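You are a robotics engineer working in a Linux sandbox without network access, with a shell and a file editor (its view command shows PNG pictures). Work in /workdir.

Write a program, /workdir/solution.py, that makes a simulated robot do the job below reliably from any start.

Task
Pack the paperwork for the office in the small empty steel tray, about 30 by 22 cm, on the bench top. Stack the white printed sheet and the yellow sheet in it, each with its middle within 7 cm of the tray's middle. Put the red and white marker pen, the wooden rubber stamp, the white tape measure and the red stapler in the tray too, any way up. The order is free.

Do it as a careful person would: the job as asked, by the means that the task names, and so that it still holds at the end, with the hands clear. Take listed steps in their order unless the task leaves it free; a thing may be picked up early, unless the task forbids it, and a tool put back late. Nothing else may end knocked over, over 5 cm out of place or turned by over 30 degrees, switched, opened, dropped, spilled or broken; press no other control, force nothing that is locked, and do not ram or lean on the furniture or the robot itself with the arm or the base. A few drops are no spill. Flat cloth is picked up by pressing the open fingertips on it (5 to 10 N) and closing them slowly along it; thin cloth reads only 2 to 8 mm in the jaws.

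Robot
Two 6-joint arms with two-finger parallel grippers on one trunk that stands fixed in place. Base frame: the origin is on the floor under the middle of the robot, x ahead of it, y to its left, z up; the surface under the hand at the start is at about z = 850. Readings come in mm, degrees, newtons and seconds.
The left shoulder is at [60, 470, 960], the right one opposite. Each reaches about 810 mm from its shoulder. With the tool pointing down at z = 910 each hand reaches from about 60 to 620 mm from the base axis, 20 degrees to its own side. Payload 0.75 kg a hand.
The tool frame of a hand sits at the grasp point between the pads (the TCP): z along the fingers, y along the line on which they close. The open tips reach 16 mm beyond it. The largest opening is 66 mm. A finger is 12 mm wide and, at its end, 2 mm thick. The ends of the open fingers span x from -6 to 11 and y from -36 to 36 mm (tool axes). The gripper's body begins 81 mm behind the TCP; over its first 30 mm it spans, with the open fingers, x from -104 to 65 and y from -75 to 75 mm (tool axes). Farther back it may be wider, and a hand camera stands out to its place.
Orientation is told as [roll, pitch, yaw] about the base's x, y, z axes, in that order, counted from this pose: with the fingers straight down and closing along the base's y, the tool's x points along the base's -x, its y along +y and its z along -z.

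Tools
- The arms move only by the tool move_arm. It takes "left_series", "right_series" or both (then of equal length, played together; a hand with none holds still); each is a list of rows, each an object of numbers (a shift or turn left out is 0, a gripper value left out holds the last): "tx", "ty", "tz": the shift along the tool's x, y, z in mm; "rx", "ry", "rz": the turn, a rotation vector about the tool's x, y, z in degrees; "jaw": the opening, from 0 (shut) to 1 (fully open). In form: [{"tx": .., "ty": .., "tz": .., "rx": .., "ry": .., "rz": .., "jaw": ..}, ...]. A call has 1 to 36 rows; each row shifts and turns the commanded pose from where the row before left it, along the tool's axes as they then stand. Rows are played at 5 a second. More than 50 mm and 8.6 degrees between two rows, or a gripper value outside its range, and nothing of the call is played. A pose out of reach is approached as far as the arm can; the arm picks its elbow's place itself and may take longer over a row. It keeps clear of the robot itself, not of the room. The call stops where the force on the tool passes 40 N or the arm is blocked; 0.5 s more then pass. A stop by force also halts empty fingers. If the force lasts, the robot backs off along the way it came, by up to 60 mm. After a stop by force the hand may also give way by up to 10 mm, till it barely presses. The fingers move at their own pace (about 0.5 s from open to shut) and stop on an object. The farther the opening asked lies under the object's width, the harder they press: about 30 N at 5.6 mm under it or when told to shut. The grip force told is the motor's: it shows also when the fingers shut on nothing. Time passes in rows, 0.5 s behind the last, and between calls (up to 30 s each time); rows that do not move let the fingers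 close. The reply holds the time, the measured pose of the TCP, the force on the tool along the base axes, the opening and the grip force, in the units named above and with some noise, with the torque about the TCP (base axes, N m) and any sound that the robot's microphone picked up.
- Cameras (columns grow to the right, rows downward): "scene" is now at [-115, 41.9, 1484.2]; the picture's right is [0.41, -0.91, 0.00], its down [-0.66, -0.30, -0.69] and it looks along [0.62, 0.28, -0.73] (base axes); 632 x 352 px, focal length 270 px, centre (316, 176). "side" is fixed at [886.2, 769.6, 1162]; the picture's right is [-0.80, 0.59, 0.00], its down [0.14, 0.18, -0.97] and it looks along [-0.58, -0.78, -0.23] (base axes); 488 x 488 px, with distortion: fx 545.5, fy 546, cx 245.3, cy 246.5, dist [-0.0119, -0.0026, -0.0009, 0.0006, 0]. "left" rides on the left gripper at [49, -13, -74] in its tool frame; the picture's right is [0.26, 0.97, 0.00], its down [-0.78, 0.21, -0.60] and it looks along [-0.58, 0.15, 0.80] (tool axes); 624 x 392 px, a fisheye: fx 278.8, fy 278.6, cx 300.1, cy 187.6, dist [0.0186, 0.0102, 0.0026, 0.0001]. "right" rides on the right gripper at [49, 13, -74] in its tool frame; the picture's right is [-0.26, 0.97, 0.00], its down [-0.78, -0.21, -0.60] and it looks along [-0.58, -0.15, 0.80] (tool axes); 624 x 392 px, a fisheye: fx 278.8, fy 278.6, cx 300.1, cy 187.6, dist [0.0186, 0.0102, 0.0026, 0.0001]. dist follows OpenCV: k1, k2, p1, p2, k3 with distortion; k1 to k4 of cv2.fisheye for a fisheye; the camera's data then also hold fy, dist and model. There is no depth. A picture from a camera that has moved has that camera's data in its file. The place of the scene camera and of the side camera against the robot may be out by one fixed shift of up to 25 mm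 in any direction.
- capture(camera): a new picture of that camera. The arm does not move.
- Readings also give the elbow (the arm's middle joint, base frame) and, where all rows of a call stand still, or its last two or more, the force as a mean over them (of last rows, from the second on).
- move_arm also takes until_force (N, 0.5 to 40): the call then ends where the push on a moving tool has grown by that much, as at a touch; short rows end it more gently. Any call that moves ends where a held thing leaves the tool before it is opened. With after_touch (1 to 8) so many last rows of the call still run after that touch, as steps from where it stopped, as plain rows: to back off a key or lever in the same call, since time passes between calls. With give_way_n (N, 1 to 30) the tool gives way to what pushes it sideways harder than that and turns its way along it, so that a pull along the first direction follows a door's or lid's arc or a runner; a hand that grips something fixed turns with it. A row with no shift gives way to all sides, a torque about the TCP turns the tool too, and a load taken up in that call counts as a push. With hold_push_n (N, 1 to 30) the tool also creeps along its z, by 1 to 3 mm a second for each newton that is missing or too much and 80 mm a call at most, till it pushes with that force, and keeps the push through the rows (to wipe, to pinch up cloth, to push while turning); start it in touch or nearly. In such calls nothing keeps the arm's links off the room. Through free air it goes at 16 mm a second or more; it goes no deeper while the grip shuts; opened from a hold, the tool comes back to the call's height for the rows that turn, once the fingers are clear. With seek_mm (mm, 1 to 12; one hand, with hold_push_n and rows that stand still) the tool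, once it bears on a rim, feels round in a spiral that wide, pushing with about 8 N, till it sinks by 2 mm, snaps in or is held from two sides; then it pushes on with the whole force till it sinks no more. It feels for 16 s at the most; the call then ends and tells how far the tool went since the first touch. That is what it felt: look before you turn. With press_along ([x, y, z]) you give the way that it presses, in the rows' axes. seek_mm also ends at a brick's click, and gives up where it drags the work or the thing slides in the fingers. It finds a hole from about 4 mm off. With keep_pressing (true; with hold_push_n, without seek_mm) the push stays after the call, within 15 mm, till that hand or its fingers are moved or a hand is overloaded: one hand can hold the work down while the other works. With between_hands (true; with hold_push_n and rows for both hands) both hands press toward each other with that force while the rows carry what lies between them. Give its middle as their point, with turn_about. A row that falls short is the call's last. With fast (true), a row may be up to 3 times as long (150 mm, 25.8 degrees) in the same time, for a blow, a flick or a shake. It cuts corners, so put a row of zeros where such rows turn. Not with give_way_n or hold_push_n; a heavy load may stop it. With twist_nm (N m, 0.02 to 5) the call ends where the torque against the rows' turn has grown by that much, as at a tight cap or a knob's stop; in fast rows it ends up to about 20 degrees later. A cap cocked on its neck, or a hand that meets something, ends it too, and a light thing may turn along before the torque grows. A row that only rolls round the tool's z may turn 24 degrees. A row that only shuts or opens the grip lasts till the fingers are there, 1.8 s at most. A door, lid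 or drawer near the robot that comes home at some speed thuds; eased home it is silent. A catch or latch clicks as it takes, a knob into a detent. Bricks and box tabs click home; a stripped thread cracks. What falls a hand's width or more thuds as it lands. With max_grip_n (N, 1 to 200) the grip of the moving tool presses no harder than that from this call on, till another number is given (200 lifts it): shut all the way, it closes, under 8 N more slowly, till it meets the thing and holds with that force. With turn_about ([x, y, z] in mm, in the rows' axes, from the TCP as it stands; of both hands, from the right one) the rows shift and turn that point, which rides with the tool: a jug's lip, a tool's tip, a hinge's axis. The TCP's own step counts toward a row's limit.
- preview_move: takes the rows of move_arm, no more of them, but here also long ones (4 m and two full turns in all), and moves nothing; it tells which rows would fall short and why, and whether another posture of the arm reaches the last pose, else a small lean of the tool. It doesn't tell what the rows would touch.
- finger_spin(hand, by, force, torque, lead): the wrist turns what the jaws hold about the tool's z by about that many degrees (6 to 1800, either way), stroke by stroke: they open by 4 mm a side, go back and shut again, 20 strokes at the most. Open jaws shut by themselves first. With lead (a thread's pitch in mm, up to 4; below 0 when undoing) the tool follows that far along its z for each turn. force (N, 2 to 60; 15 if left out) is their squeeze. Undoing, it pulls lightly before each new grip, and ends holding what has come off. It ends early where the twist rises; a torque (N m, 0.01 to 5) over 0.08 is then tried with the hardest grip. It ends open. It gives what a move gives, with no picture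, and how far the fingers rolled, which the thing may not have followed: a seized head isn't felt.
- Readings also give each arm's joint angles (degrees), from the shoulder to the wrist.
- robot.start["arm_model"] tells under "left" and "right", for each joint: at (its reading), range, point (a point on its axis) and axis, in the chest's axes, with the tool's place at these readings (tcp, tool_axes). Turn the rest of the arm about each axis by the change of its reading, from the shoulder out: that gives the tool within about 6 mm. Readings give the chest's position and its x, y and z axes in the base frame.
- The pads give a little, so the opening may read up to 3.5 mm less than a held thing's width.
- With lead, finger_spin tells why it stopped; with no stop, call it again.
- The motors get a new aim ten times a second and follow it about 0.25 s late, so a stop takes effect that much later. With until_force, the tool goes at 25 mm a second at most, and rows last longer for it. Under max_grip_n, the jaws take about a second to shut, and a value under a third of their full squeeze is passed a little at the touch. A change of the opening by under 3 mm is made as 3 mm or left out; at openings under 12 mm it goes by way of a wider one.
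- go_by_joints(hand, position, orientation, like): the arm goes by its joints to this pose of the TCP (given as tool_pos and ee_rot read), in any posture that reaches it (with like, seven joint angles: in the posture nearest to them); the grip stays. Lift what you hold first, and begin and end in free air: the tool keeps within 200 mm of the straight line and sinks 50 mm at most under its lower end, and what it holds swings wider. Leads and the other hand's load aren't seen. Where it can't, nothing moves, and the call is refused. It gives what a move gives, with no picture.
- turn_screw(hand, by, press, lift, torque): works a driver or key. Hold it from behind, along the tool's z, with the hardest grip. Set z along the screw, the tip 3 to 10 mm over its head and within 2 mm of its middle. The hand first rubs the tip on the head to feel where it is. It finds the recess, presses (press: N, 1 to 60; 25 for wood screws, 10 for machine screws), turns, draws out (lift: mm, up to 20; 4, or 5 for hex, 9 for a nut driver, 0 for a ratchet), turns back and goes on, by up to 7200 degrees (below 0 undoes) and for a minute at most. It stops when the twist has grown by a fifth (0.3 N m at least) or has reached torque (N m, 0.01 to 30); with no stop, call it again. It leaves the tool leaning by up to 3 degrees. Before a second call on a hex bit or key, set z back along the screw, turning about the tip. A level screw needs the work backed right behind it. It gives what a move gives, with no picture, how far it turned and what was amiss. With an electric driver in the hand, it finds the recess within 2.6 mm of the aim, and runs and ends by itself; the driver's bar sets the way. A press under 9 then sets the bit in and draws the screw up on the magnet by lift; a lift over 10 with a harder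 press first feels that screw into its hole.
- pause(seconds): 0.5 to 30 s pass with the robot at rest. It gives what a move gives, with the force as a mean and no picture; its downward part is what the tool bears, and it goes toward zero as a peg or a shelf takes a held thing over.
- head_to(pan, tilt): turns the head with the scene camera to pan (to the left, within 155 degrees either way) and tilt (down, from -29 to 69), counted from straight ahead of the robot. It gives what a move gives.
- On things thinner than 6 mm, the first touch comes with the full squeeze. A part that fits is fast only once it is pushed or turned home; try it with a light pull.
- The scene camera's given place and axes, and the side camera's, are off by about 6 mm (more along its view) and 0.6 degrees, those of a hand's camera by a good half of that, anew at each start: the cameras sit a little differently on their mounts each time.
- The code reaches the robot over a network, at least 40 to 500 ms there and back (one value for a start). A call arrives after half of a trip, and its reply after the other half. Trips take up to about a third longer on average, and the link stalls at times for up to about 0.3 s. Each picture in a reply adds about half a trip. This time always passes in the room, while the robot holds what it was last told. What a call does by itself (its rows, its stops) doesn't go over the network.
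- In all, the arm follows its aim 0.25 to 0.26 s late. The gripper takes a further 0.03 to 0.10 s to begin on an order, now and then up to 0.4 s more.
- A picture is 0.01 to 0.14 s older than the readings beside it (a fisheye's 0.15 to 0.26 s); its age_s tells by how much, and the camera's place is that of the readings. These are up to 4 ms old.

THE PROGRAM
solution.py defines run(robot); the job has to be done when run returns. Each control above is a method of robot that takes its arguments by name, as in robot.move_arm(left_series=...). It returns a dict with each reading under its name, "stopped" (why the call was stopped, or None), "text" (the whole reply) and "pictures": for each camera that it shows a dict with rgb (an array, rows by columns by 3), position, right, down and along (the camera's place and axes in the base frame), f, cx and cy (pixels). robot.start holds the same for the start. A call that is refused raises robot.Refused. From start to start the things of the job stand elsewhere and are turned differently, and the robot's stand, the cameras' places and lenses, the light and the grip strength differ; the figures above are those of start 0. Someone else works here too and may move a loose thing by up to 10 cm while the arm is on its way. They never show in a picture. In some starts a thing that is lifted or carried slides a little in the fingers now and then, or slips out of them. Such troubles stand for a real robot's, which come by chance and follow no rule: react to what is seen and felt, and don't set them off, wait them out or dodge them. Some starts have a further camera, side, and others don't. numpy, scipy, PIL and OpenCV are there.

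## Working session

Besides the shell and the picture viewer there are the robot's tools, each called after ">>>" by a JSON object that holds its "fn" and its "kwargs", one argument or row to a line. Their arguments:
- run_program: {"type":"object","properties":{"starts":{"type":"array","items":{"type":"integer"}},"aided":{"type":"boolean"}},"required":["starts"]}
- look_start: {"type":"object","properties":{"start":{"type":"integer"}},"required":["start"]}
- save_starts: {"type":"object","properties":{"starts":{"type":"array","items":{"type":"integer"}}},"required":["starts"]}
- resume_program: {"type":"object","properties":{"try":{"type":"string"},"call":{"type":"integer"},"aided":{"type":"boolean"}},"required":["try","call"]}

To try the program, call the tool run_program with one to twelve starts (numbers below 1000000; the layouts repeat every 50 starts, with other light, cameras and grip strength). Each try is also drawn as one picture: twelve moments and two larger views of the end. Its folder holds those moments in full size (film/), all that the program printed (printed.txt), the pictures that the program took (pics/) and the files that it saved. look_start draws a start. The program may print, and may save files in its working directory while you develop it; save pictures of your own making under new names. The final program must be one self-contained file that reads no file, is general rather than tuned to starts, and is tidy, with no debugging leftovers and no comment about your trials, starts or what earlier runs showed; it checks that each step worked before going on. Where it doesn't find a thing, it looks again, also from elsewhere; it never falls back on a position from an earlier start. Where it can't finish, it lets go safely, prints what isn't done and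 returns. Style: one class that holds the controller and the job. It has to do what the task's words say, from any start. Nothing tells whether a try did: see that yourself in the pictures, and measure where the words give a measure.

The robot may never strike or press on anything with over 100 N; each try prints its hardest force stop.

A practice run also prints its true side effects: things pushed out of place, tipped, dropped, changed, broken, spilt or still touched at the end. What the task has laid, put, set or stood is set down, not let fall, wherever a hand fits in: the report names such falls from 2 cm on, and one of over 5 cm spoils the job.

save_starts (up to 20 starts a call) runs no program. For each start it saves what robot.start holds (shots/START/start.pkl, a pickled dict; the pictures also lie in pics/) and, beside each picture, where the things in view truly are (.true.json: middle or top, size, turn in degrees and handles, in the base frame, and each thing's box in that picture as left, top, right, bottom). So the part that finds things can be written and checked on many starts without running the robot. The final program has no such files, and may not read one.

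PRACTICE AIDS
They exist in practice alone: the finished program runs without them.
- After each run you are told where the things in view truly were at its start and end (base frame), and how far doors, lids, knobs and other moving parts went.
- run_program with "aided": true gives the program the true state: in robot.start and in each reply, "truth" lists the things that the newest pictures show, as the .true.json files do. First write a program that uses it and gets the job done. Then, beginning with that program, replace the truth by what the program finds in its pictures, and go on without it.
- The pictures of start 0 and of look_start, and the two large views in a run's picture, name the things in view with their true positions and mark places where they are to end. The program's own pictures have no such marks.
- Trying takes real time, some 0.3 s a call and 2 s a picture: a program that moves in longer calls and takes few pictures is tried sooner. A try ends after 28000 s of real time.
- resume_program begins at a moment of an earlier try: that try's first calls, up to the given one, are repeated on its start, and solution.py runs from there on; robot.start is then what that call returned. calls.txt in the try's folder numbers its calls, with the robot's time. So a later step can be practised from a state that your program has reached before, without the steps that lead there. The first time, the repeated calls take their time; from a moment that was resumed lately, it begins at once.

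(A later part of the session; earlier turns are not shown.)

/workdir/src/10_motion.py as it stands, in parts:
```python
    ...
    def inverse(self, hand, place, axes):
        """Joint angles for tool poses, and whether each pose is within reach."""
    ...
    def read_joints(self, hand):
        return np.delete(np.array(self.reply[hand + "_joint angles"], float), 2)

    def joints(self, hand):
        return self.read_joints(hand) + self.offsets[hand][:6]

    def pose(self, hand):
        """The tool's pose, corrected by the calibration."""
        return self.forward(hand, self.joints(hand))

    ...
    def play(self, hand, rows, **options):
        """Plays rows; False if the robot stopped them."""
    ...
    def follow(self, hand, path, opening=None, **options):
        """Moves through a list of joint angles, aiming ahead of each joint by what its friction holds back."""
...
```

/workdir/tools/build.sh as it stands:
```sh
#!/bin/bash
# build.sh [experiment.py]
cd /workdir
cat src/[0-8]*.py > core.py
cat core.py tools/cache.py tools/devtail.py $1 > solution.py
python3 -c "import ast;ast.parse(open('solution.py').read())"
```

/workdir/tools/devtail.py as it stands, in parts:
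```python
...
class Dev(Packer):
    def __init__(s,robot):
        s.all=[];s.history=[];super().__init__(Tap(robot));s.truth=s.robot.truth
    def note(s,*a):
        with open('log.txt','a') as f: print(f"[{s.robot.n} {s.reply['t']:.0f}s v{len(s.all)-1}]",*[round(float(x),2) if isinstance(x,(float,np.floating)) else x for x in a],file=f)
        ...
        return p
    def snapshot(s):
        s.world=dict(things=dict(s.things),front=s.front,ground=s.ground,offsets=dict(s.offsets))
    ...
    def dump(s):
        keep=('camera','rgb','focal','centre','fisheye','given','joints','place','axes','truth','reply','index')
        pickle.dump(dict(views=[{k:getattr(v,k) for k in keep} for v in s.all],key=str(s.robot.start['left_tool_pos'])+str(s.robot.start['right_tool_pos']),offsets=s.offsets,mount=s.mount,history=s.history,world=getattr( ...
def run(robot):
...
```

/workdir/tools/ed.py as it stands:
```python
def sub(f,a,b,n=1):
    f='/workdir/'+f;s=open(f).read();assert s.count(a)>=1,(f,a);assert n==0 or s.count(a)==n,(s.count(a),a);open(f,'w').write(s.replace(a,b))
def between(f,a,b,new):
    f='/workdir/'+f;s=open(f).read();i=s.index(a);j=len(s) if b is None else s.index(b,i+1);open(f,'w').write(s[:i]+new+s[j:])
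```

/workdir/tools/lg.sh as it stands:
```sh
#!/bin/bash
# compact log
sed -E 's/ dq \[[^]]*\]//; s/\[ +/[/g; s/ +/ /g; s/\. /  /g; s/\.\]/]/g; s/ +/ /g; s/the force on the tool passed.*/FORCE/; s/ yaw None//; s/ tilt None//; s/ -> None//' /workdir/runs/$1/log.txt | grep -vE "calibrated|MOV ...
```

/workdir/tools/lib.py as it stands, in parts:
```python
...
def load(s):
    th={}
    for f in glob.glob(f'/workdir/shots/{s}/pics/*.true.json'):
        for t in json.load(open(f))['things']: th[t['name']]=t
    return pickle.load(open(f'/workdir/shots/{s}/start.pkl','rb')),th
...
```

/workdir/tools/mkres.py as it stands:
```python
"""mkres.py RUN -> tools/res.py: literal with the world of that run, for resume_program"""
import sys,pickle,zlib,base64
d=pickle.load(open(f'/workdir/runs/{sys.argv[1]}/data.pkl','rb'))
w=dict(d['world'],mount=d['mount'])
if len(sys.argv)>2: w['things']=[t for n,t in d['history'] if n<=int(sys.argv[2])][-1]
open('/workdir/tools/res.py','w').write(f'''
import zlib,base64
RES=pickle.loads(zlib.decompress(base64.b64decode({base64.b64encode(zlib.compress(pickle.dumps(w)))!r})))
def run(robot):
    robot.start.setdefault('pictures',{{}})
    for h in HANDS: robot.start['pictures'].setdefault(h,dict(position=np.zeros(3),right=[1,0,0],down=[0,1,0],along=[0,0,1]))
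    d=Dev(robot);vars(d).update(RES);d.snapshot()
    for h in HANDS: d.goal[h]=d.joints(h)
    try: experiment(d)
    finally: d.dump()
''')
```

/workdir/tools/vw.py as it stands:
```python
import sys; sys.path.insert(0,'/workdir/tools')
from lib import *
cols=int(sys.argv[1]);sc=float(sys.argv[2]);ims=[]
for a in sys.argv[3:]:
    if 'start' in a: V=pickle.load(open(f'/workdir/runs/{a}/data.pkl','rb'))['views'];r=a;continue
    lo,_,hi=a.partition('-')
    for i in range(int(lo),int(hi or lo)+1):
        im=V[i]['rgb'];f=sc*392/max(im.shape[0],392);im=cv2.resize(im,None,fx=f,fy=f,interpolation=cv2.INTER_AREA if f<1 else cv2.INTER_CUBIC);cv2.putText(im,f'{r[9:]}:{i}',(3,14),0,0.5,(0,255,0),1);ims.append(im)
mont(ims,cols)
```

```bash
cd /workdir && tools/lg.sh 010_start9 160 | sed -n '/PLAN yellow/,/PLAN yellow/p' | head -18;  tools/lg.sh 010_start9 160 | sed -n '/PLAN stapler/,/PLAN stamp/p';  tools/lg.sh 010_start5 160 | sed -n '/PLAN stapler/,/PLAN stapler/p'; tools/lg.sh 010_start4 160 | sed -n '/PLAN tape/,/PLAN stamp/p'
```

```text
[90 212s v34] PLAN yellow sheet left [0 0 0] 0.0 0.42 True [394 145] 267.06
[92 218s v35] confirm yellow sheet [368 386] yaw 96 att 0 score 0.88 | truth d [8 -4] z 850.0 open 1.0 top 851.0 shift [0 0]
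[95 226s v35] at grasp left at [370.2 385.9 867.3] err [-0.3 -0.4 0.3] [0 -0.2 0.2] F [3.7, -0.4, 9.4] w 36.0 0.1
[96 227s v35] pressed left at [369.5 386.4 867 ] err [5 -1.5 7.5] [-0.3 -1.7 -0.2] F [16.8, -2.2, 19.8] w 36.0 0.0
 !! call 97 move_arm {'stopped': 'stopped in row 3 (left hand): the held thing left the tool; the commanded pose is now the measured one'}
[97 230s v35] pinch left at [369.3 385.9 867 ] err [0 0 0] [0 0 0] F [1.1, -1.1, 3.4] w 24.2 1.5
[98 231s v35] pinch left at [370.3 385.6 867.9] err [-1 0.3 -1.7] [0.1 0.4 -0.1] F [-0.4, -0.7, -9.0] w 23.6 0.2
[99 233s v35] pinch left at [373.8 384.4 871.1] err [0.5 -0.4 -1.1] [-0 0.2 -0.1] F [-0.6, -0.8, -10.7] w 23.6 0.0
[100 234s v35] held False left at [376.8 383.6 875.2] err [1.5 -0.7 0.4] [-0.1 -0.1 -0.1] F [6.5, -1.8, -5.2] w 23.6 0.0
[110 259s v39] spot yellow sheet [370 382] yaw 96 att 0 score 0.83 | truth d [8 -6] z 852.0 open 1.0 top 862.0
[110 259s v39] PLAN yellow sheet left [0 0 0] 0.0 0.43 True [394 145] 267.5
[158 361s v51] PLAN stapler left [-60 0 0] 6.8 9.28 True [394.92 200.99] 45.56
[166 383s v52] confirm stapler [626 -58] yaw 329 att 0 score 0.79 | truth d [3 -9] z 866.0 yaw -30.0 tilt 0 shift [0 0]
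[169 389s v52] at grasp left at [609.3 -49.7 896.4] err [-1.2 -0.9 -1.1] [0.1 0.3 -0.2] F [-0.8, 0.3, 5.2] w 63.0 0.1
[171 392s v52] held True left at [610.4 -49.1 896 ] err [-0.1 -0.4 -1.5] [-0.3 -0.1 -0.2] F [-10.1, 13.4, 3.8] w 35.1 21.9
[173 395s v53] off left at [609.1 -47.9 899 ] err [-1.4 0.8 -22.6] [1.3 1.2 0 ] F [-1.4, 2.5, -10.9] w 35.1 22.4
 !! call 174 move_arm {'stopped': 'stopped in row 3 (left hand): FORCE
[177 402s v53] hauled [-13 -15 -7 -7 -13 -1 7.81] left at [584.9 -43.7 894.4] err [5.5 6 -3.1] [0.2 0.2 0.4] F [20.4, -20.7, -4.6] w 35.1 22.4
[178 404s v53] off left at [578.3 -47.6 899.5] err [-1.1 2.1 -22.1] [1.8 1.4 0.1] F [0.8, 1.1, -11.5] w 35.1 22.7
[181 409s v53] lifted True left at [569.2 -39.6 976.9] err [-2.2 0.8 13.4] [-0.2 -0.8 -0.3] F [1.9, -4.5, 2.6] w 35.1 22.4
[183 414s v54] carried True left at [377 200.8 976.2] err [0.2 2 9.7] [-1.4 -1.4 -0.2] F [9.5, -14.1, -6.8] w 35.1 23.0
[187 420s v56] down True left at [378.5 195.7 901.5] err [1.2 -0.9 0.9] [-0.4 -0.2 0 ] F [-1.3, -2.6, 4.0] w 35.1 22.2
[191 426s v57] confirm stapler [395 204] yaw 10 att 0 score 0.83 | truth d [5 -1] z 871.0 yaw 16.0 tilt 2 shift [0 3]
[191 426s v57] PLAN tape measure left [-10 0 0] 0.2 2.01 True [477.76 129.62] 350.06
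[193 434s v58] confirm tape measure [603 222] yaw 324 att 0 score 0.76 | truth d [6 -9] z 883.0 yaw -36.0 tilt 1 shift [1 -1]
[196 439s v58] at grasp left at [603.5 221.1 899.1] err [-0.9 -0.1 0.8] [0.3 -0.2 -0.1] F [6.7, -2.5, 6.6] w 66.0 0.0
[198 443s v58] held True left at [603 221 898] err [-1.4 -0.3 -0.3] [0.3 -0 -0.1] F [-7.7, 4.1, 3.2] w 31.7 22.6
[200 445s v59] off left at [601.5 221.6 915.1] err [-2.9 0.3 -7.3] [0.7 1 -0.1] F [-19.7, 9.4, -9.2] w 31.7 22.6
[206 459s v59] hauled [12 0 -4 -4 -4 -4 -4] left at [591.7 240.4 895.9] err [-1.9 -10 -2.5] [-0.9 -0.3 -1.4] F [23.0, -13.7, 13.3] w 31.7 22.3
[207 461s v59] off left at [590.2 249 911.5] err [-3.3 -1.5 -10.9] [0.1 1.8 -0.9] F [-23.4, 8.5, -7.1] w 31.7 22.6
[210 466s v59] lifted True left at [579.6 257 969.1] err [-0.7 1.4 4.7] [-0.3 -0.6 0.4] F [-1.6, 0.0, 0.0] w 31.7 22.5
[212 470s v60] carried True left at [478.9 129.7 967.6] err [-0.2 1.1 0.2] [-0.6 -0.2 0.5] F [23.4, -16.7, 0.0] w 31.7 22.3
[216 475s v62] down True left at [477.7 128.7 900 ] err [-1.4 0.1 -1.3] [0.2 -0.1 0.4] F [-12.0, 10.9, -0.6] w 31.7 22.4
[220 482s v63] confirm tape measure [478 129] yaw 314 att 0 score 0.73 | truth d [6 -7] z 888.0 yaw -45.0 tilt 0 shift [0 -1]
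[220 482s v63] PLAN stamp right [-25 0 0] 0.69 2.75 True [379.08 89.24] 385.64
[138 305s v46] PLAN stapler right [-40 0 0] 1.93 4.59 True [441.85 122 ] 397.92
[140 312s v47] confirm stapler [695 -136] yaw 5 att 0 score 0.82 | truth d [17 1] z 866.0 yaw -172.0 tilt 0 shift [19 3]
[151 336s v50] spot stapler [673 -139] yaw 187 att 0 score 0.82 | truth d [-5 -2] z 866.0 yaw -172.0 tilt 0
[151 336s v50] PLAN stapler right [-40 0 0] 1.79 4.45 True [441.85 122 ] 397.21
[167 317s v52] PLAN tape measure left [-20 0 0] 5.28 6.9 True [484.69 129.07] 5.13
[170 329s v53] confirm tape measure [578 188] yaw 269 att 0 score 0.64 | truth d [-3 0] z 883.0 yaw -95.0 tilt 1 shift [1 -2]
[173 334s v53] at grasp left at [576.8 187 906.9] err [-1.4 -0.3 -2.6] [0.4 0.4 -0.4] F [11.6, -5.6, 0.1] w 66.0 0.0
[175 337s v53] held True left at [576.8 187.1 904.8] err [-1.4 -0.2 -4.7] [0.4 0.4 -0.3] F [27.1, -11.9, 3.4] w 31.7 31.8
[177 339s v54] off left at [577.5 187.8 934 ] err [-0.7 0.5 0.5] [0.4 0.3 -0.4] F [-14.7, 5.1, -12.0] w 31.7 31.7
 !! call 179 move_arm {'stopped': 'stopped in row 3 (left hand): FORCE
[182 349s v54] hauled [6.39 -4 -2 -4 -4 -4 -4 ] left at [568 213.8 905 ] err [-1.4 -3.4 -4.5] [-0.2 0.1 -0.5] F [28.8, -12.4, 1.6] w 31.7 31.3
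[183 351s v54] off left at [567.9 217.4 926.8] err [-1.5 0.2 -6.8] [0.3 1.1 -0.4] F [-8.2, 2.5, -11.5] w 31.7 31.3
[186 355s v54] lifted True left at [553.3 224.2 976.4] err [-1.8 1.8 0.8] [-0 -0.3 -0.1] F [12.8, -3.8, 3.3] w 31.7 31.7
[188 357s v55] carried True left at [487.5 127.4 976.5] err [-1 -1.2 -2 ] [0.5 -0.3 -0.4] F [25.8, -16.2, 0.3] w 31.7 31.4
[192 362s v57] down True left at [485.5 129.2 912.7] err [0.6 0.8 0.1] [-0.1 0 0.1] F [5.1, -2.8, 4.1] w 31.7 31.0
[196 367s v58] confirm tape measure [488 127] yaw 269 att 0 score 0.56 | truth d [-3 -4] z 888.0 yaw -92.0 tilt 0 shift [3 -2]
[196 367s v58] PLAN stamp right [-35 0 0] 1.36 3.18 True [288.24 168.92] 32.34
```

```bash
cd /workdir && cat > /tmp/ed2.py <<'E'
import sys; sys.path.insert(0,'/workdir/tools')
from ed import *
sub('tools/devtail.py','''    def snapshot(s):''','''    def play(s,h,rows,**o):
        cmd=s.inverse(h,*s.aim[h])[0];q0=s.read_joints(h);ok=super().play(h,rows,**o)
        s.moves.append((s.robot.n,h,len(rows),cmd,q0,s.read_joints(h),s.reply[h+'_contact_force'],ok,s.robot.busy));return ok
    def snapshot(s):''')
sub('tools/devtail.py','s.all=[];s.history=[];','s.all=[];s.history=[];s.moves=[];')
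sub('tools/devtail.py',"history=s.history,","history=s.history,moves=s.moves,")
E
python3 /tmp/ed2.py; python3 tools/mkres.py 010_start9
cat > /tmp/e.py <<'E'
def experiment(d):
    h='left'
    def raw(path,tag):
        for q in [0]:
            global JOINT_FRICTION
            JOINT_FRICTION=np.zeros(6)
        ok=d.follow(h,path);m=d.moves[-1];F=np.array(m[6]);w=np.radians(-m[5][0])
        d.note(tag,ok,'q',m[5][[1,2,4]],'lag',(m[3]-m[5])[[1,2,4]].round(1),'Fr',F[0]*np.cos(w)+F[1]*np.sin(w),'Fz',F[2],'z',d.pose(h)[0][2].round())
    def mv(ds,de,n,tag,l1=0,l2=0):
        q=d.joints(h)+(0,l1,l2,0,0,0)
        raw(np.linspace(q,q+(0,ds,de,0,0,0),n+1),tag)
    mv(-5,-2,5,'first',-1.5,-1.5)
    base=d.joints(h)
    def back():
        q=d.joints(h);mv(base[1]-q[1],base[2]-q[2],5,'   back',.8,.7)
    for ratio,n in ((0,10),(0.2,10),(0.2,3),(0.5,3),(0,3)):
        mv(-8,-8*ratio,n,f'rise {ratio} {n}',-1.5,-1.5);back()
    for n in (10,3):
        mv(-8,-3,8,'rise',-1.5,-1.5);mv(0,13,n,f'fold {n}',.5,.7);mv(0,-12,n,'unfold',-1.5,-1.5);back()
    mv(-7,10,10,'both',-1.5,.7);mv(-7,10,3,'both',-1.5,.7);mv(-7,10,10,'both',-1.5,.7);mv(-7,10,3,'both',-1.5,.7)
E
tools/build.sh "tools/res.py /tmp/e.py"
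```

```text
(no output)
```

>>> {"fn": "resume_program", "kwargs": {
  "try": "010_start9",
  "call": 171
}}

```text
start 9: the program ran to its end; ended at 445 s after 23 calls; force stops 10, the hardest at 40 N; side effects: stapler is still touched; stapler arm is still touched; picture: runs/011_start9/film.png
truly, at the start (base frame, mm): cube test sheet middle [360.0, -90.0, 850.0], its own corners [[443.0, 8.0, 850.0], [295.0, 21.0, 850.0], [277.0, -188.0, 850.0], [425.0, -201.0, 850.0]], 100% lying open; sample tray middle [390.0, 150.0, 872.0], turned 0.0 degrees; delivery note middle [360.0, 390.0, 850.0], its own corners [[421.0, 503.0, 850.0], [274.0, 485.0, 850.0], [299.0, 277.0, 850.0], [446.0, 295.0, 850.0]], 100% lying open; marker pen middle [568.0, -239.0, 859.0], turned -52.0 degrees; rubber stamp middle [287.0, -353.0, 889.0], turned 35.0 degrees; stapler middle [623.0, -49.0, 866.0], turned -30.0 degrees; tape measure middle [597.0, 231.0, 883.0], turned -36.0 degrees; rebound hammer plunger middle [650.0, 268.0, 875.0], slid to -0.0 (shut 0.0, open 60.0); stapler arm middle [624.0, -50.0, 891.0], turned to -0.0 degrees (shut 0.0, open 9.0); mould oil pot middle [680.0, 130.0, 872.0], turned -90.0 degrees
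truly, at the end (base frame, mm): cube test sheet middle [389.0, 169.0, 857.0], its own corners [[290.0, 247.0, 863.0], [283.0, 100.0, 854.0], [490.0, 92.0, 854.0], [494.0, 240.0, 854.0]], 100% lying open; sample tray middle [383.0, 159.0, 872.0], turned 2.0 degrees; delivery note middle [381.0, 162.0, 863.0], its own corners [[480.0, 90.0, 879.0], [479.0, 237.0, 864.0], [280.0, 233.0, 868.0], [286.0, 86.0, 854.0]], 95% lying open; marker pen middle [315.0, 113.0, 864.0], turned 47.0 degrees; rubber stamp middle [287.0, -353.0, 889.0], turned 35.0 degrees; stapler middle [532.0, 29.0, 902.0], turned -32.0 degrees; tape measure middle [597.0, 231.0, 883.0], turned -36.0 degrees; stapler arm middle [543.0, 20.0, 923.0], turned to -0.0 degrees (shut 0.0, open 9.0); mould oil pot middle [680.0, 130.0, 872.0], turned -90.0 degrees; probe thermometer middle [290.0, -670.0, 860.0], turned -90.0 degrees; rebound hammer plunger middle [650.0, 268.0, 875.0], slid to -0.0 (shut 0.0, open 60.0); mould of fresh concrete middle [590.0, -550.0, 906.0], turned -90.0 degrees; cover meter middle [400.0, -731.0, 893.0], turned -90.0 degrees; ultrasonic pulse tester sliding probe middle [820.0, 245.0, 914.0], slid to 0.0 (shut 0.0, open 46.0); mould of fresh concrete middle [590.0, -720.0, 906.0], turned -90.0 degrees; bench scale tare button middle [694.0, -410.0, 914.0], slid to -0.0 (shut 0.0, open 2.0)
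truly, parts that move: rebound hammer plunger slides from 0 (shut) to 60 (open) mm: -0 at the start, -0 to -0 on the way, -0 at the end; stapler arm turns from 0 (shut) to 9 (open) degrees: -0 at the start, -0 to 0.1 on the way, -0 at the end; bench scale tare button slides from 0 (shut) to 2 (open) mm: -0 at the start, -0 to -0 on the way, -0 at the end; ultrasonic pulse tester sliding probe slides from 0 (shut) to 46 (open) mm: 0 at the start, 0 to 0 on the way, 0 at the end; ultrasonic pulse tester power switch turns from 0 (shut) to 60 (open) degrees: 0 at the start, 0 to 0 on the way, 0 at the end; ultrasonic pulse tester pulse button slides from 0 (shut) to 4 (open) mm: -0 at the start, -0 to -0 on the way, -0 at the end; cube height gauge jaw slides from 0 (shut) to 80 (open) mm: 0.3 at the start, 0.3 to 0.3 on the way, 0.3 at the end; tag printer lid turns from 0 (shut) to 85 (open) degrees: -0 at the start, -0 to -0 on the way, -0 at the end
```

```bash
cd /workdir; tools/lg.sh 011_start9
```

```text
 !! call 1 move_arm {'stopped': 'stopped in row 6 (left hand): FORCE
[1 395s v-1] first False q [62 35.8 26.5] lag [-6.6 -0.9 -0.1] Fr -5.05 Fz 0.3 z 915.0
 !! call 2 move_arm {'stopped': 'stopped in row 9 (left hand): FORCE
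[2 398s v-1] rise 0 10 False q [62.2 34 27.1] lag [-9.7 0.3 -0.6] Fr 0.76 Fz 0.2 z 925.0
[3 400s v-1] back True q [62.3 36.1 26.8] lag [0.5 0.4 0.3] Fr -1.63 Fz 1.8 z 907.0
 !! call 4 move_arm {'stopped': 'stopped in row 8 (left hand): FORCE
[4 402s v-1] rise 0.2 10 False q [62.6 33.4 27.5] lag [-9.8 -0.4 -0.7] Fr 3.45 Fz -0.5 z 923.0
[5 404s v-1] back True q [62.6 36.9 27.3] lag [0.2 -0.4 0.2] Fr 13.07 Fz 1.8 z 895.0
 !! call 6 move_arm {'stopped': 'stopped in row 4 (left hand): FORCE
[6 406s v-1] rise 0.2 3 False q [62.6 35.8 27.3] lag [-9.5 -2 -0 ] Fr 8.08 Fz -2.2 z 904.0
[7 408s v-1] back True q [62.9 36.1 27.7] lag [-0.1 0.4 -0.4] Fr -2.83 Fz 1.9 z 896.0
 !! call 8 move_arm {'stopped': 'stopped in row 4 (left hand): FORCE
[8 410s v-1] rise 0.5 3 False q [63 34.4 27.4] lag [-9.6 -3.8 0.3] Fr 1.7 Fz -1.3 z 910.0
[9 412s v-1] back True q [63.2 35.8 27.5] lag [-0.4 0.7 -0.1] Fr 1.79 Fz -1.6 z 895.0
 !! call 10 move_arm {'stopped': 'stopped in row 4 (left hand): FORCE
[10 414s v-1] rise 0 3 False q [63.4 33 28.8] lag [-9.7 1.3 -1.3] Fr 4.33 Fz 1.4 z 911.0
[11 416s v-1] back True q [62.8 36.2 28 ] lag [-0 0.3 0.8] Fr 34.99 Fz 0.1 z 895.0
 !! call 12 move_arm {'stopped': 'stopped in row 7 (left hand): FORCE
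[12 419s v-1] rise False q [62.9 33.1 28.5] lag [-9.6 -1.4 -0.5] Fr 4.31 Fz 1.4 z 917.0
 !! call 13 move_arm {'stopped': 'stopped in row 11 (left hand): FORCE
[13 422s v-1] fold 10 False q [60 43.5 26.9] lag [3.4 3.3 1.6] Fr -4.3 Fz 2.9 z 876.0
[14 425s v-1] unfold True q [61.1 29.6 27.8] lag [-2.6 0.4 -0.9] Fr -2.83 Fz -10.3 z 972.0
[15 428s v-1] back True q [62 36.1 28.1] lag [0.8 0.4 -0.3] Fr 11.02 Fz 4.7 z 905.0
 !! call 16 move_arm {'stopped': 'stopped in row 6 (left hand): FORCE
[16 430s v-1] rise False q [62.2 34.1 28.6] lag [-9.7 -2.5 -0.5] Fr 9.55 Fz 0.2 z 917.0
 !! call 17 move_arm {'stopped': 'stopped in row 4 (left hand): FORCE
[17 432s v-1] fold 3 False q [58.4 43.4 26.5] lag [4.3 4.4 2.1] Fr -18.63 Fz 0.5 z 898.0
[18 433s v-1] unfold True q [59.6 28.8 27.3] lag [-2.7 1.1 -0.8] Fr -4.05 Fz -7.7 z 999.0
[19 436s v-1] back True q [62.7 35.3 27.2] lag [0.1 1.2 0.1] Fr 3.57 Fz 1.2 z 904.0
[20 439s v-1] both True q [56.7 45.6 27.1] lag [-2.5 0.4 0.1] Fr 37.42 Fz -8.5 z 900.0
[21 440s v-1] both True q [50.1 55.8 26.5] lag [-1.9 0.5 0.6] Fr 31.0 Fz -5.8 z 904.0
[22 444s v-1] both True q [43.5 66.1 25.8] lag [-1.9 0.4 0.7] Fr 23.77 Fz -7.7 z 908.0
[23 445s v-1] both True q [36.8 76.4 25.2] lag [-1.8 0.4 0.6] Fr 26.33 Fz -4.8 z 910.0
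```

```bash
cd /workdir
for s in 1 4; do tools/lg.sh 010_start$s 135 | grep -E "MOVED (cube|deliv)|PLAN|down|confirm.*sheet" | sed -E 's/\.0//g; s/ >> call//; s/MOVED//' | head -22; done; python3 tools/vw.py 4 0.5 010_start1 31-34 37-40 010_start4 31-34 37-40
```

```text
[61 85s v28] PLAN white sheet left [10 0 0] 0.29 0.78 True [386 197] 450.79
[64 126s v29] confirm white sheet [355 -44] yaw 85 att 0 score 0.88 | truth d [-5 -4] z 850 open 1 top 851 shift [1 0]
 68  cube test sheet [360, -40, 850] -> [360, -38, 857]
[85 159s v33] down True left at [386 194.1 871 ] err [0.3 0.4 0.7] [-0.2 -0.2 -0.2] F [-0.3, 1.9, 5.3] w 1.8 19.3
[90 166s v34] confirm white sheet [372 199] yaw 179 att 0 score 0.52 | truth d [-14 -4] z 857 open 0.9 top 879 shift [-14 2]
[90 166s v34] PLAN yellow sheet left [0 0 0] 0 0.39 True [386 197] 266.79
[92 172s v35] confirm yellow sheet [356 439] yaw 97 att 0 score 0.87 | truth d [-4 -1] z 850 open 1 top 851 shift [0 1]
[110 200s v39] down True left at [388.1 192.9 871.2] err [1.9 -1.6 1.2] [-0.2 0 -0.2] F [6.4, -5.6, 11.9] w 1.4 19.7
 112  cube test sheet [384, 206, 862] -> [378, 210, 861]
[115 208s v40] confirm yellow sheet [378 195] yaw 5 att 0 score 0.46 | truth d [-4 -12] z 865 open 0.91 top 879 shift [-8 -2]
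[115 208s v40] PLAN marker right [30 0 0] 15 5.44 True [287.85 169.54] 405.53
 132  cube test sheet [378, 211, 860] -> [360, 212, 859]
 132  delivery note [382, 207, 864] -> [363, 208, 863]
[133 238s v45] down True right at [288.6 166.5 873 ] err [0.8 1.6 1.6] [0.7 -0.1 -0.4] F [12.4, 26.6, 9.3] w 15.4 32.8
 133  cube test sheet [360, 212, 859] -> [344, 210, 858]
 133  delivery note [363, 208, 863] -> [345, 206, 862]
[137 243s v46] PLAN stapler right [50 0 -10] 5.15 7.7 True [3728 2118] 359.69
[160 276s v51] down True right at [371.1 180.8 891.6] err [0.1 0.1 -0.6] [-0.1 0.2 0.2] F [2.8, 7.6, 2.8] w 33.9 32.2
[164 281s v52] PLAN tape measure left [0 0 0] 0 1.31 True [470.31 252.54] 347.69
[187 318s v57] down True left at [470.9 249.1 900.3] err [2.9 -2.4 -0.7] [-0.2 0.3 -0.4] F [1.3, -1.2, 2.6] w 31.5 31.7
[191 323s v58] PLAN stamp right [-35 0 0] 1.36 4.32 True [329.69 141.31] 371.27
[209 353s v63] down True right at [328.2 142.1 920.1] err [-0.9 1.3 1.6] [-0 0.1 -0.2] F [9.6, 31.6, 1.6] w 29.7 31.6
[61 95s v28] PLAN white sheet right [25 0 0] 1.56 2.37 True [3799 91.91] -853
[63 130s v29] confirm white sheet [358 -141] yaw 86 att 0 score 0.78 | truth d [-2 -1] z 850 open 1 top 851 shift [0 1]
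[82 162s v33] down True right at [376.6 89.5 872.1] err [-2.6 2 2.3] [0.3 0.2 -0 ] F [6.6, 9.4, 9.4] w 1.6 33.1
[87 172s v34] confirm white sheet [360 76] yaw 6 att 0 score 0.34 | truth d [-18 -8] z 857 open 0.98 top 869 shift [-19 -16]
[87 172s v34] PLAN yellow sheet left [0 0 0] 0 0.42 True [387 100] -88.71
[95 187s v35] confirm yellow sheet [354 340] yaw 98 att 0 score 0.86 | truth d [-6 0] z 850 open 1 top 851 shift [0 0]
 112  cube test sheet [375, 83, 857] -> [376, 80, 866]
[113 224s v39] down True left at [386.9 96.3 872.1] err [-0.4 -1.2 2.1] [-0.3 -0.3 -0.2] F [4.5, -5.6, 8.4] w 1.6 33.5
[118 233s v40] confirm yellow sheet [404 81] yaw 12 att 0 score 0.37 | truth d [18 -23] z 870 open 0.93 top 901 shift [17 -19]
[118 233s v40] PLAN marker right [10 0 0] 0.11 2.7 True [303.31 718] 50.68
 135  cube test sheet [372, 85, 860] -> [396, 94, 858]
 135  delivery note [384, 103, 867] -> [407, 111, 869]
[136 267s v45] down True right at [304.4 68.7 874.2] err [-0.6 0.5 1.9] [0.3 0.2 -0.1] F [10.8, 20.5, 13] w 15.4 33.1
 136  cube test sheet [396, 94, 858] -> [401, 102, 858]
 136  delivery note [407, 111, 869] -> [413, 120, 869]
[140 272s v46] PLAN stapler right [10 -16 0] 3.51 6.26 True [415.46 58.31] 47.88
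 161  cube test sheet [401, 101, 858] -> [394, 102, 858]
 162  cube test sheet [394, 102, 858] -> [401, 114, 859]
 162  delivery note [408, 121, 867] -> [416, 132, 869]
[163 312s v51] down True right at [410.3 60.4 905.6] err [3.2 1.2 7.9] [0.8 -0.3 -0.5] F [-14.7, -24.2, -1.5] w 34 32.3
[167 317s v52] PLAN tape measure left [-20 0 0] 5.28 6.9 True [484.69 1297] 5.13
[192 362s v57] down True left at [485.5 129.2 912.7] err [0.6 0.8 0.1] [-0.1 0 0.1] F [5.1, -2.8, 4.1] w 31.7 31
```

View /workdir/view/m.png

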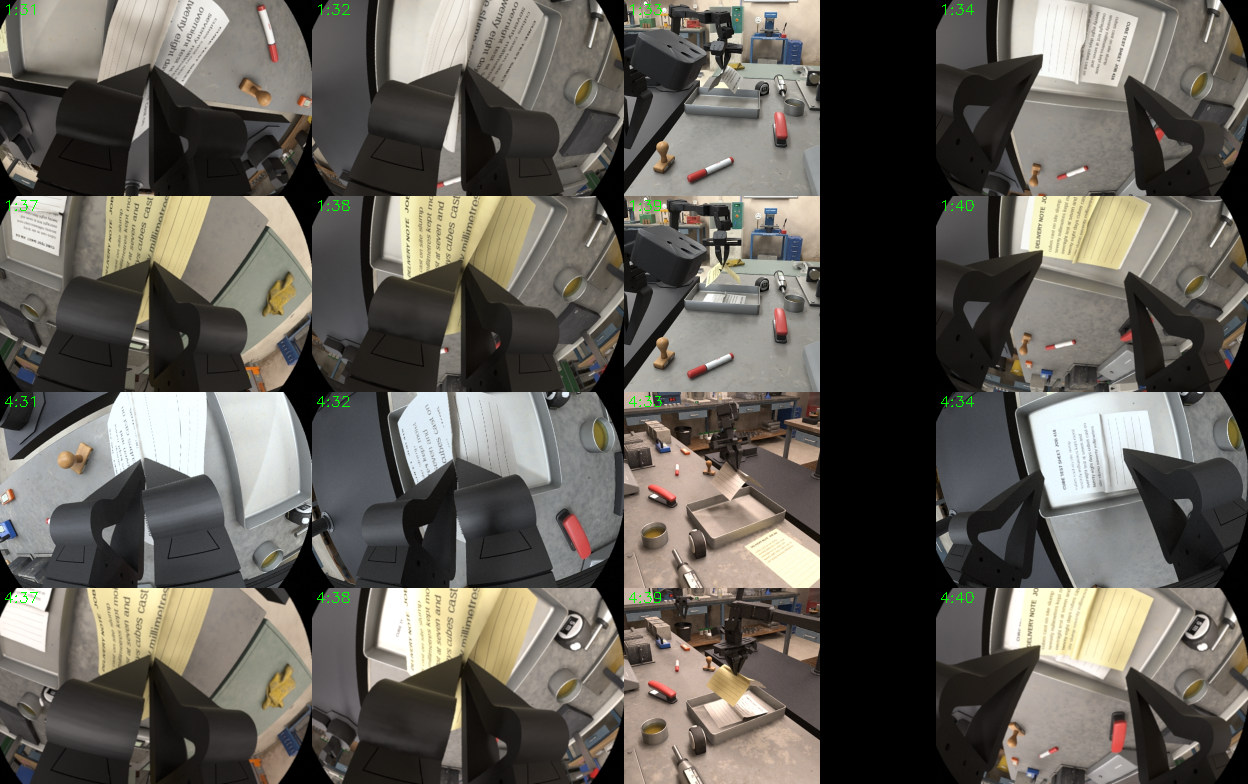

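```bash
cd /workdir && cat > /tmp/a.py <<'E'
import sys; sys.path.insert(0,'tools')
from lib import *
for r in ('010_start1','010_start4'):
    V=pickle.load(open(f'runs/{r}/data.pkl','rb'))['views']
    for i in (34,40,44,46):
        for n in ('cube test sheet','delivery note'):
            t=V[i]['truth'][n];print(i,n[:4],np.int32(t['centre']),t['lies_open'],t['top_z'],*[np.int32(c) for k,v in t.items() if 'corner' in k for c in v])
E
python3 /tmp/a.py; python3 tools/vw.py 3 0.66 010_start1 44-46 010_start4 44-46 50-52
```

```text
34 cube [386 203 857] 0.9 879.0 [475 126 854] [480 274 855] [297 278 854] [294 130 855] [297 278 854] [294 130 855] [475 126 854] [480 274 855]
34 deli [360 440 850] 1.0 851.0 [446 345 850] [421 553 850] [274 535 850] [299 327 850] [421 553 850] [274 535 850] [299 327 850] [446 345 850]
40 cube [378 210 861] 0.98 877.0 [480 137 854] [478 285 854] [280 286 870] [277 138 877] [280 286 870] [277 138 877] [480 137 854] [478 285 854]
40 deli [382 207 865] 0.91 879.0 [476 135 854] [472 283 855] [286 278 872] [293 130 875] [476 135 854] [472 283 855] [286 278 872] [293 130 875]
44 cube [378 210 861] 0.98 877.0 [480 137 854] [478 285 854] [280 286 870] [277 138 877] [280 286 870] [277 138 877] [480 137 854] [478 285 854]
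44 deli [382 207 865] 0.91 879.0 [476 135 854] [472 283 855] [286 278 872] [293 130 875] [476 135 854] [472 283 855] [286 278 872] [293 130 875]
46 cube [344 206 859] 0.99 872.0 [446 133 854] [443 281 854] [246 283 861] [243 135 868] [246 283 861] [243 135 868] [446 133 854] [443 281 854]
46 deli [345 202 863] 0.9 884.0 [438 130 854] [436 278 855] [251 274 860] [257 126 861] [438 130 854] [436 278 855] [251 274 860] [257 126 861]
34 cube [378  84 857] 0.98 869.0 [484 149 854] [285 166 861] [273  19 856] [472   1 859] [472   1 859] [484 149 854] [285 166 861] [273  19 856]
34 deli [360 340 850] 1.0 851.0 [446 245 850] [421 453 850] [274 435 850] [299 227 850] [421 453 850] [274 435 850] [299 227 850] [446 245 850]
40 cube [372  85 861] 0.99 880.0 [481 151 854] [275 163 880] [270  16 875] [467   3 860] [467   3 860] [481 151 854] [275 163 880] [270  16 875]
40 deli [386 104 870] 0.93 901.0 [491  41 868] [475 188 858] [285 166 901] [303  20 900] [491  41 868] [475 188 858] [285 166 901] [303  20 900]
44 cube [372  85 861] 0.99 880.0 [481 151 854] [275 163 880] [270  16 875] [467   3 860] [467   3 860] [481 151 854] [275 163 880] [270  16 875]
44 deli [386 104 870] 0.93 901.0 [491  41 868] [475 188 858] [285 166 901] [303  20 900] [491  41 868] [475 188 858] [285 166 901] [303  20 900]
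46 cube [401 101 858] 0.98 869.0 [507 170 858] [299 177 867] [298  30 854] [497  22 855] [497  22 855] [507 170 858] [299 177 867] [298  30 854]
46 deli [412 120 869] 0.95 886.0 [518  61 886] [498 207 873] [302 176 867] [329  31 854] [518  61 886] [498 207 873] [302 176 867] [329  31 854]
```

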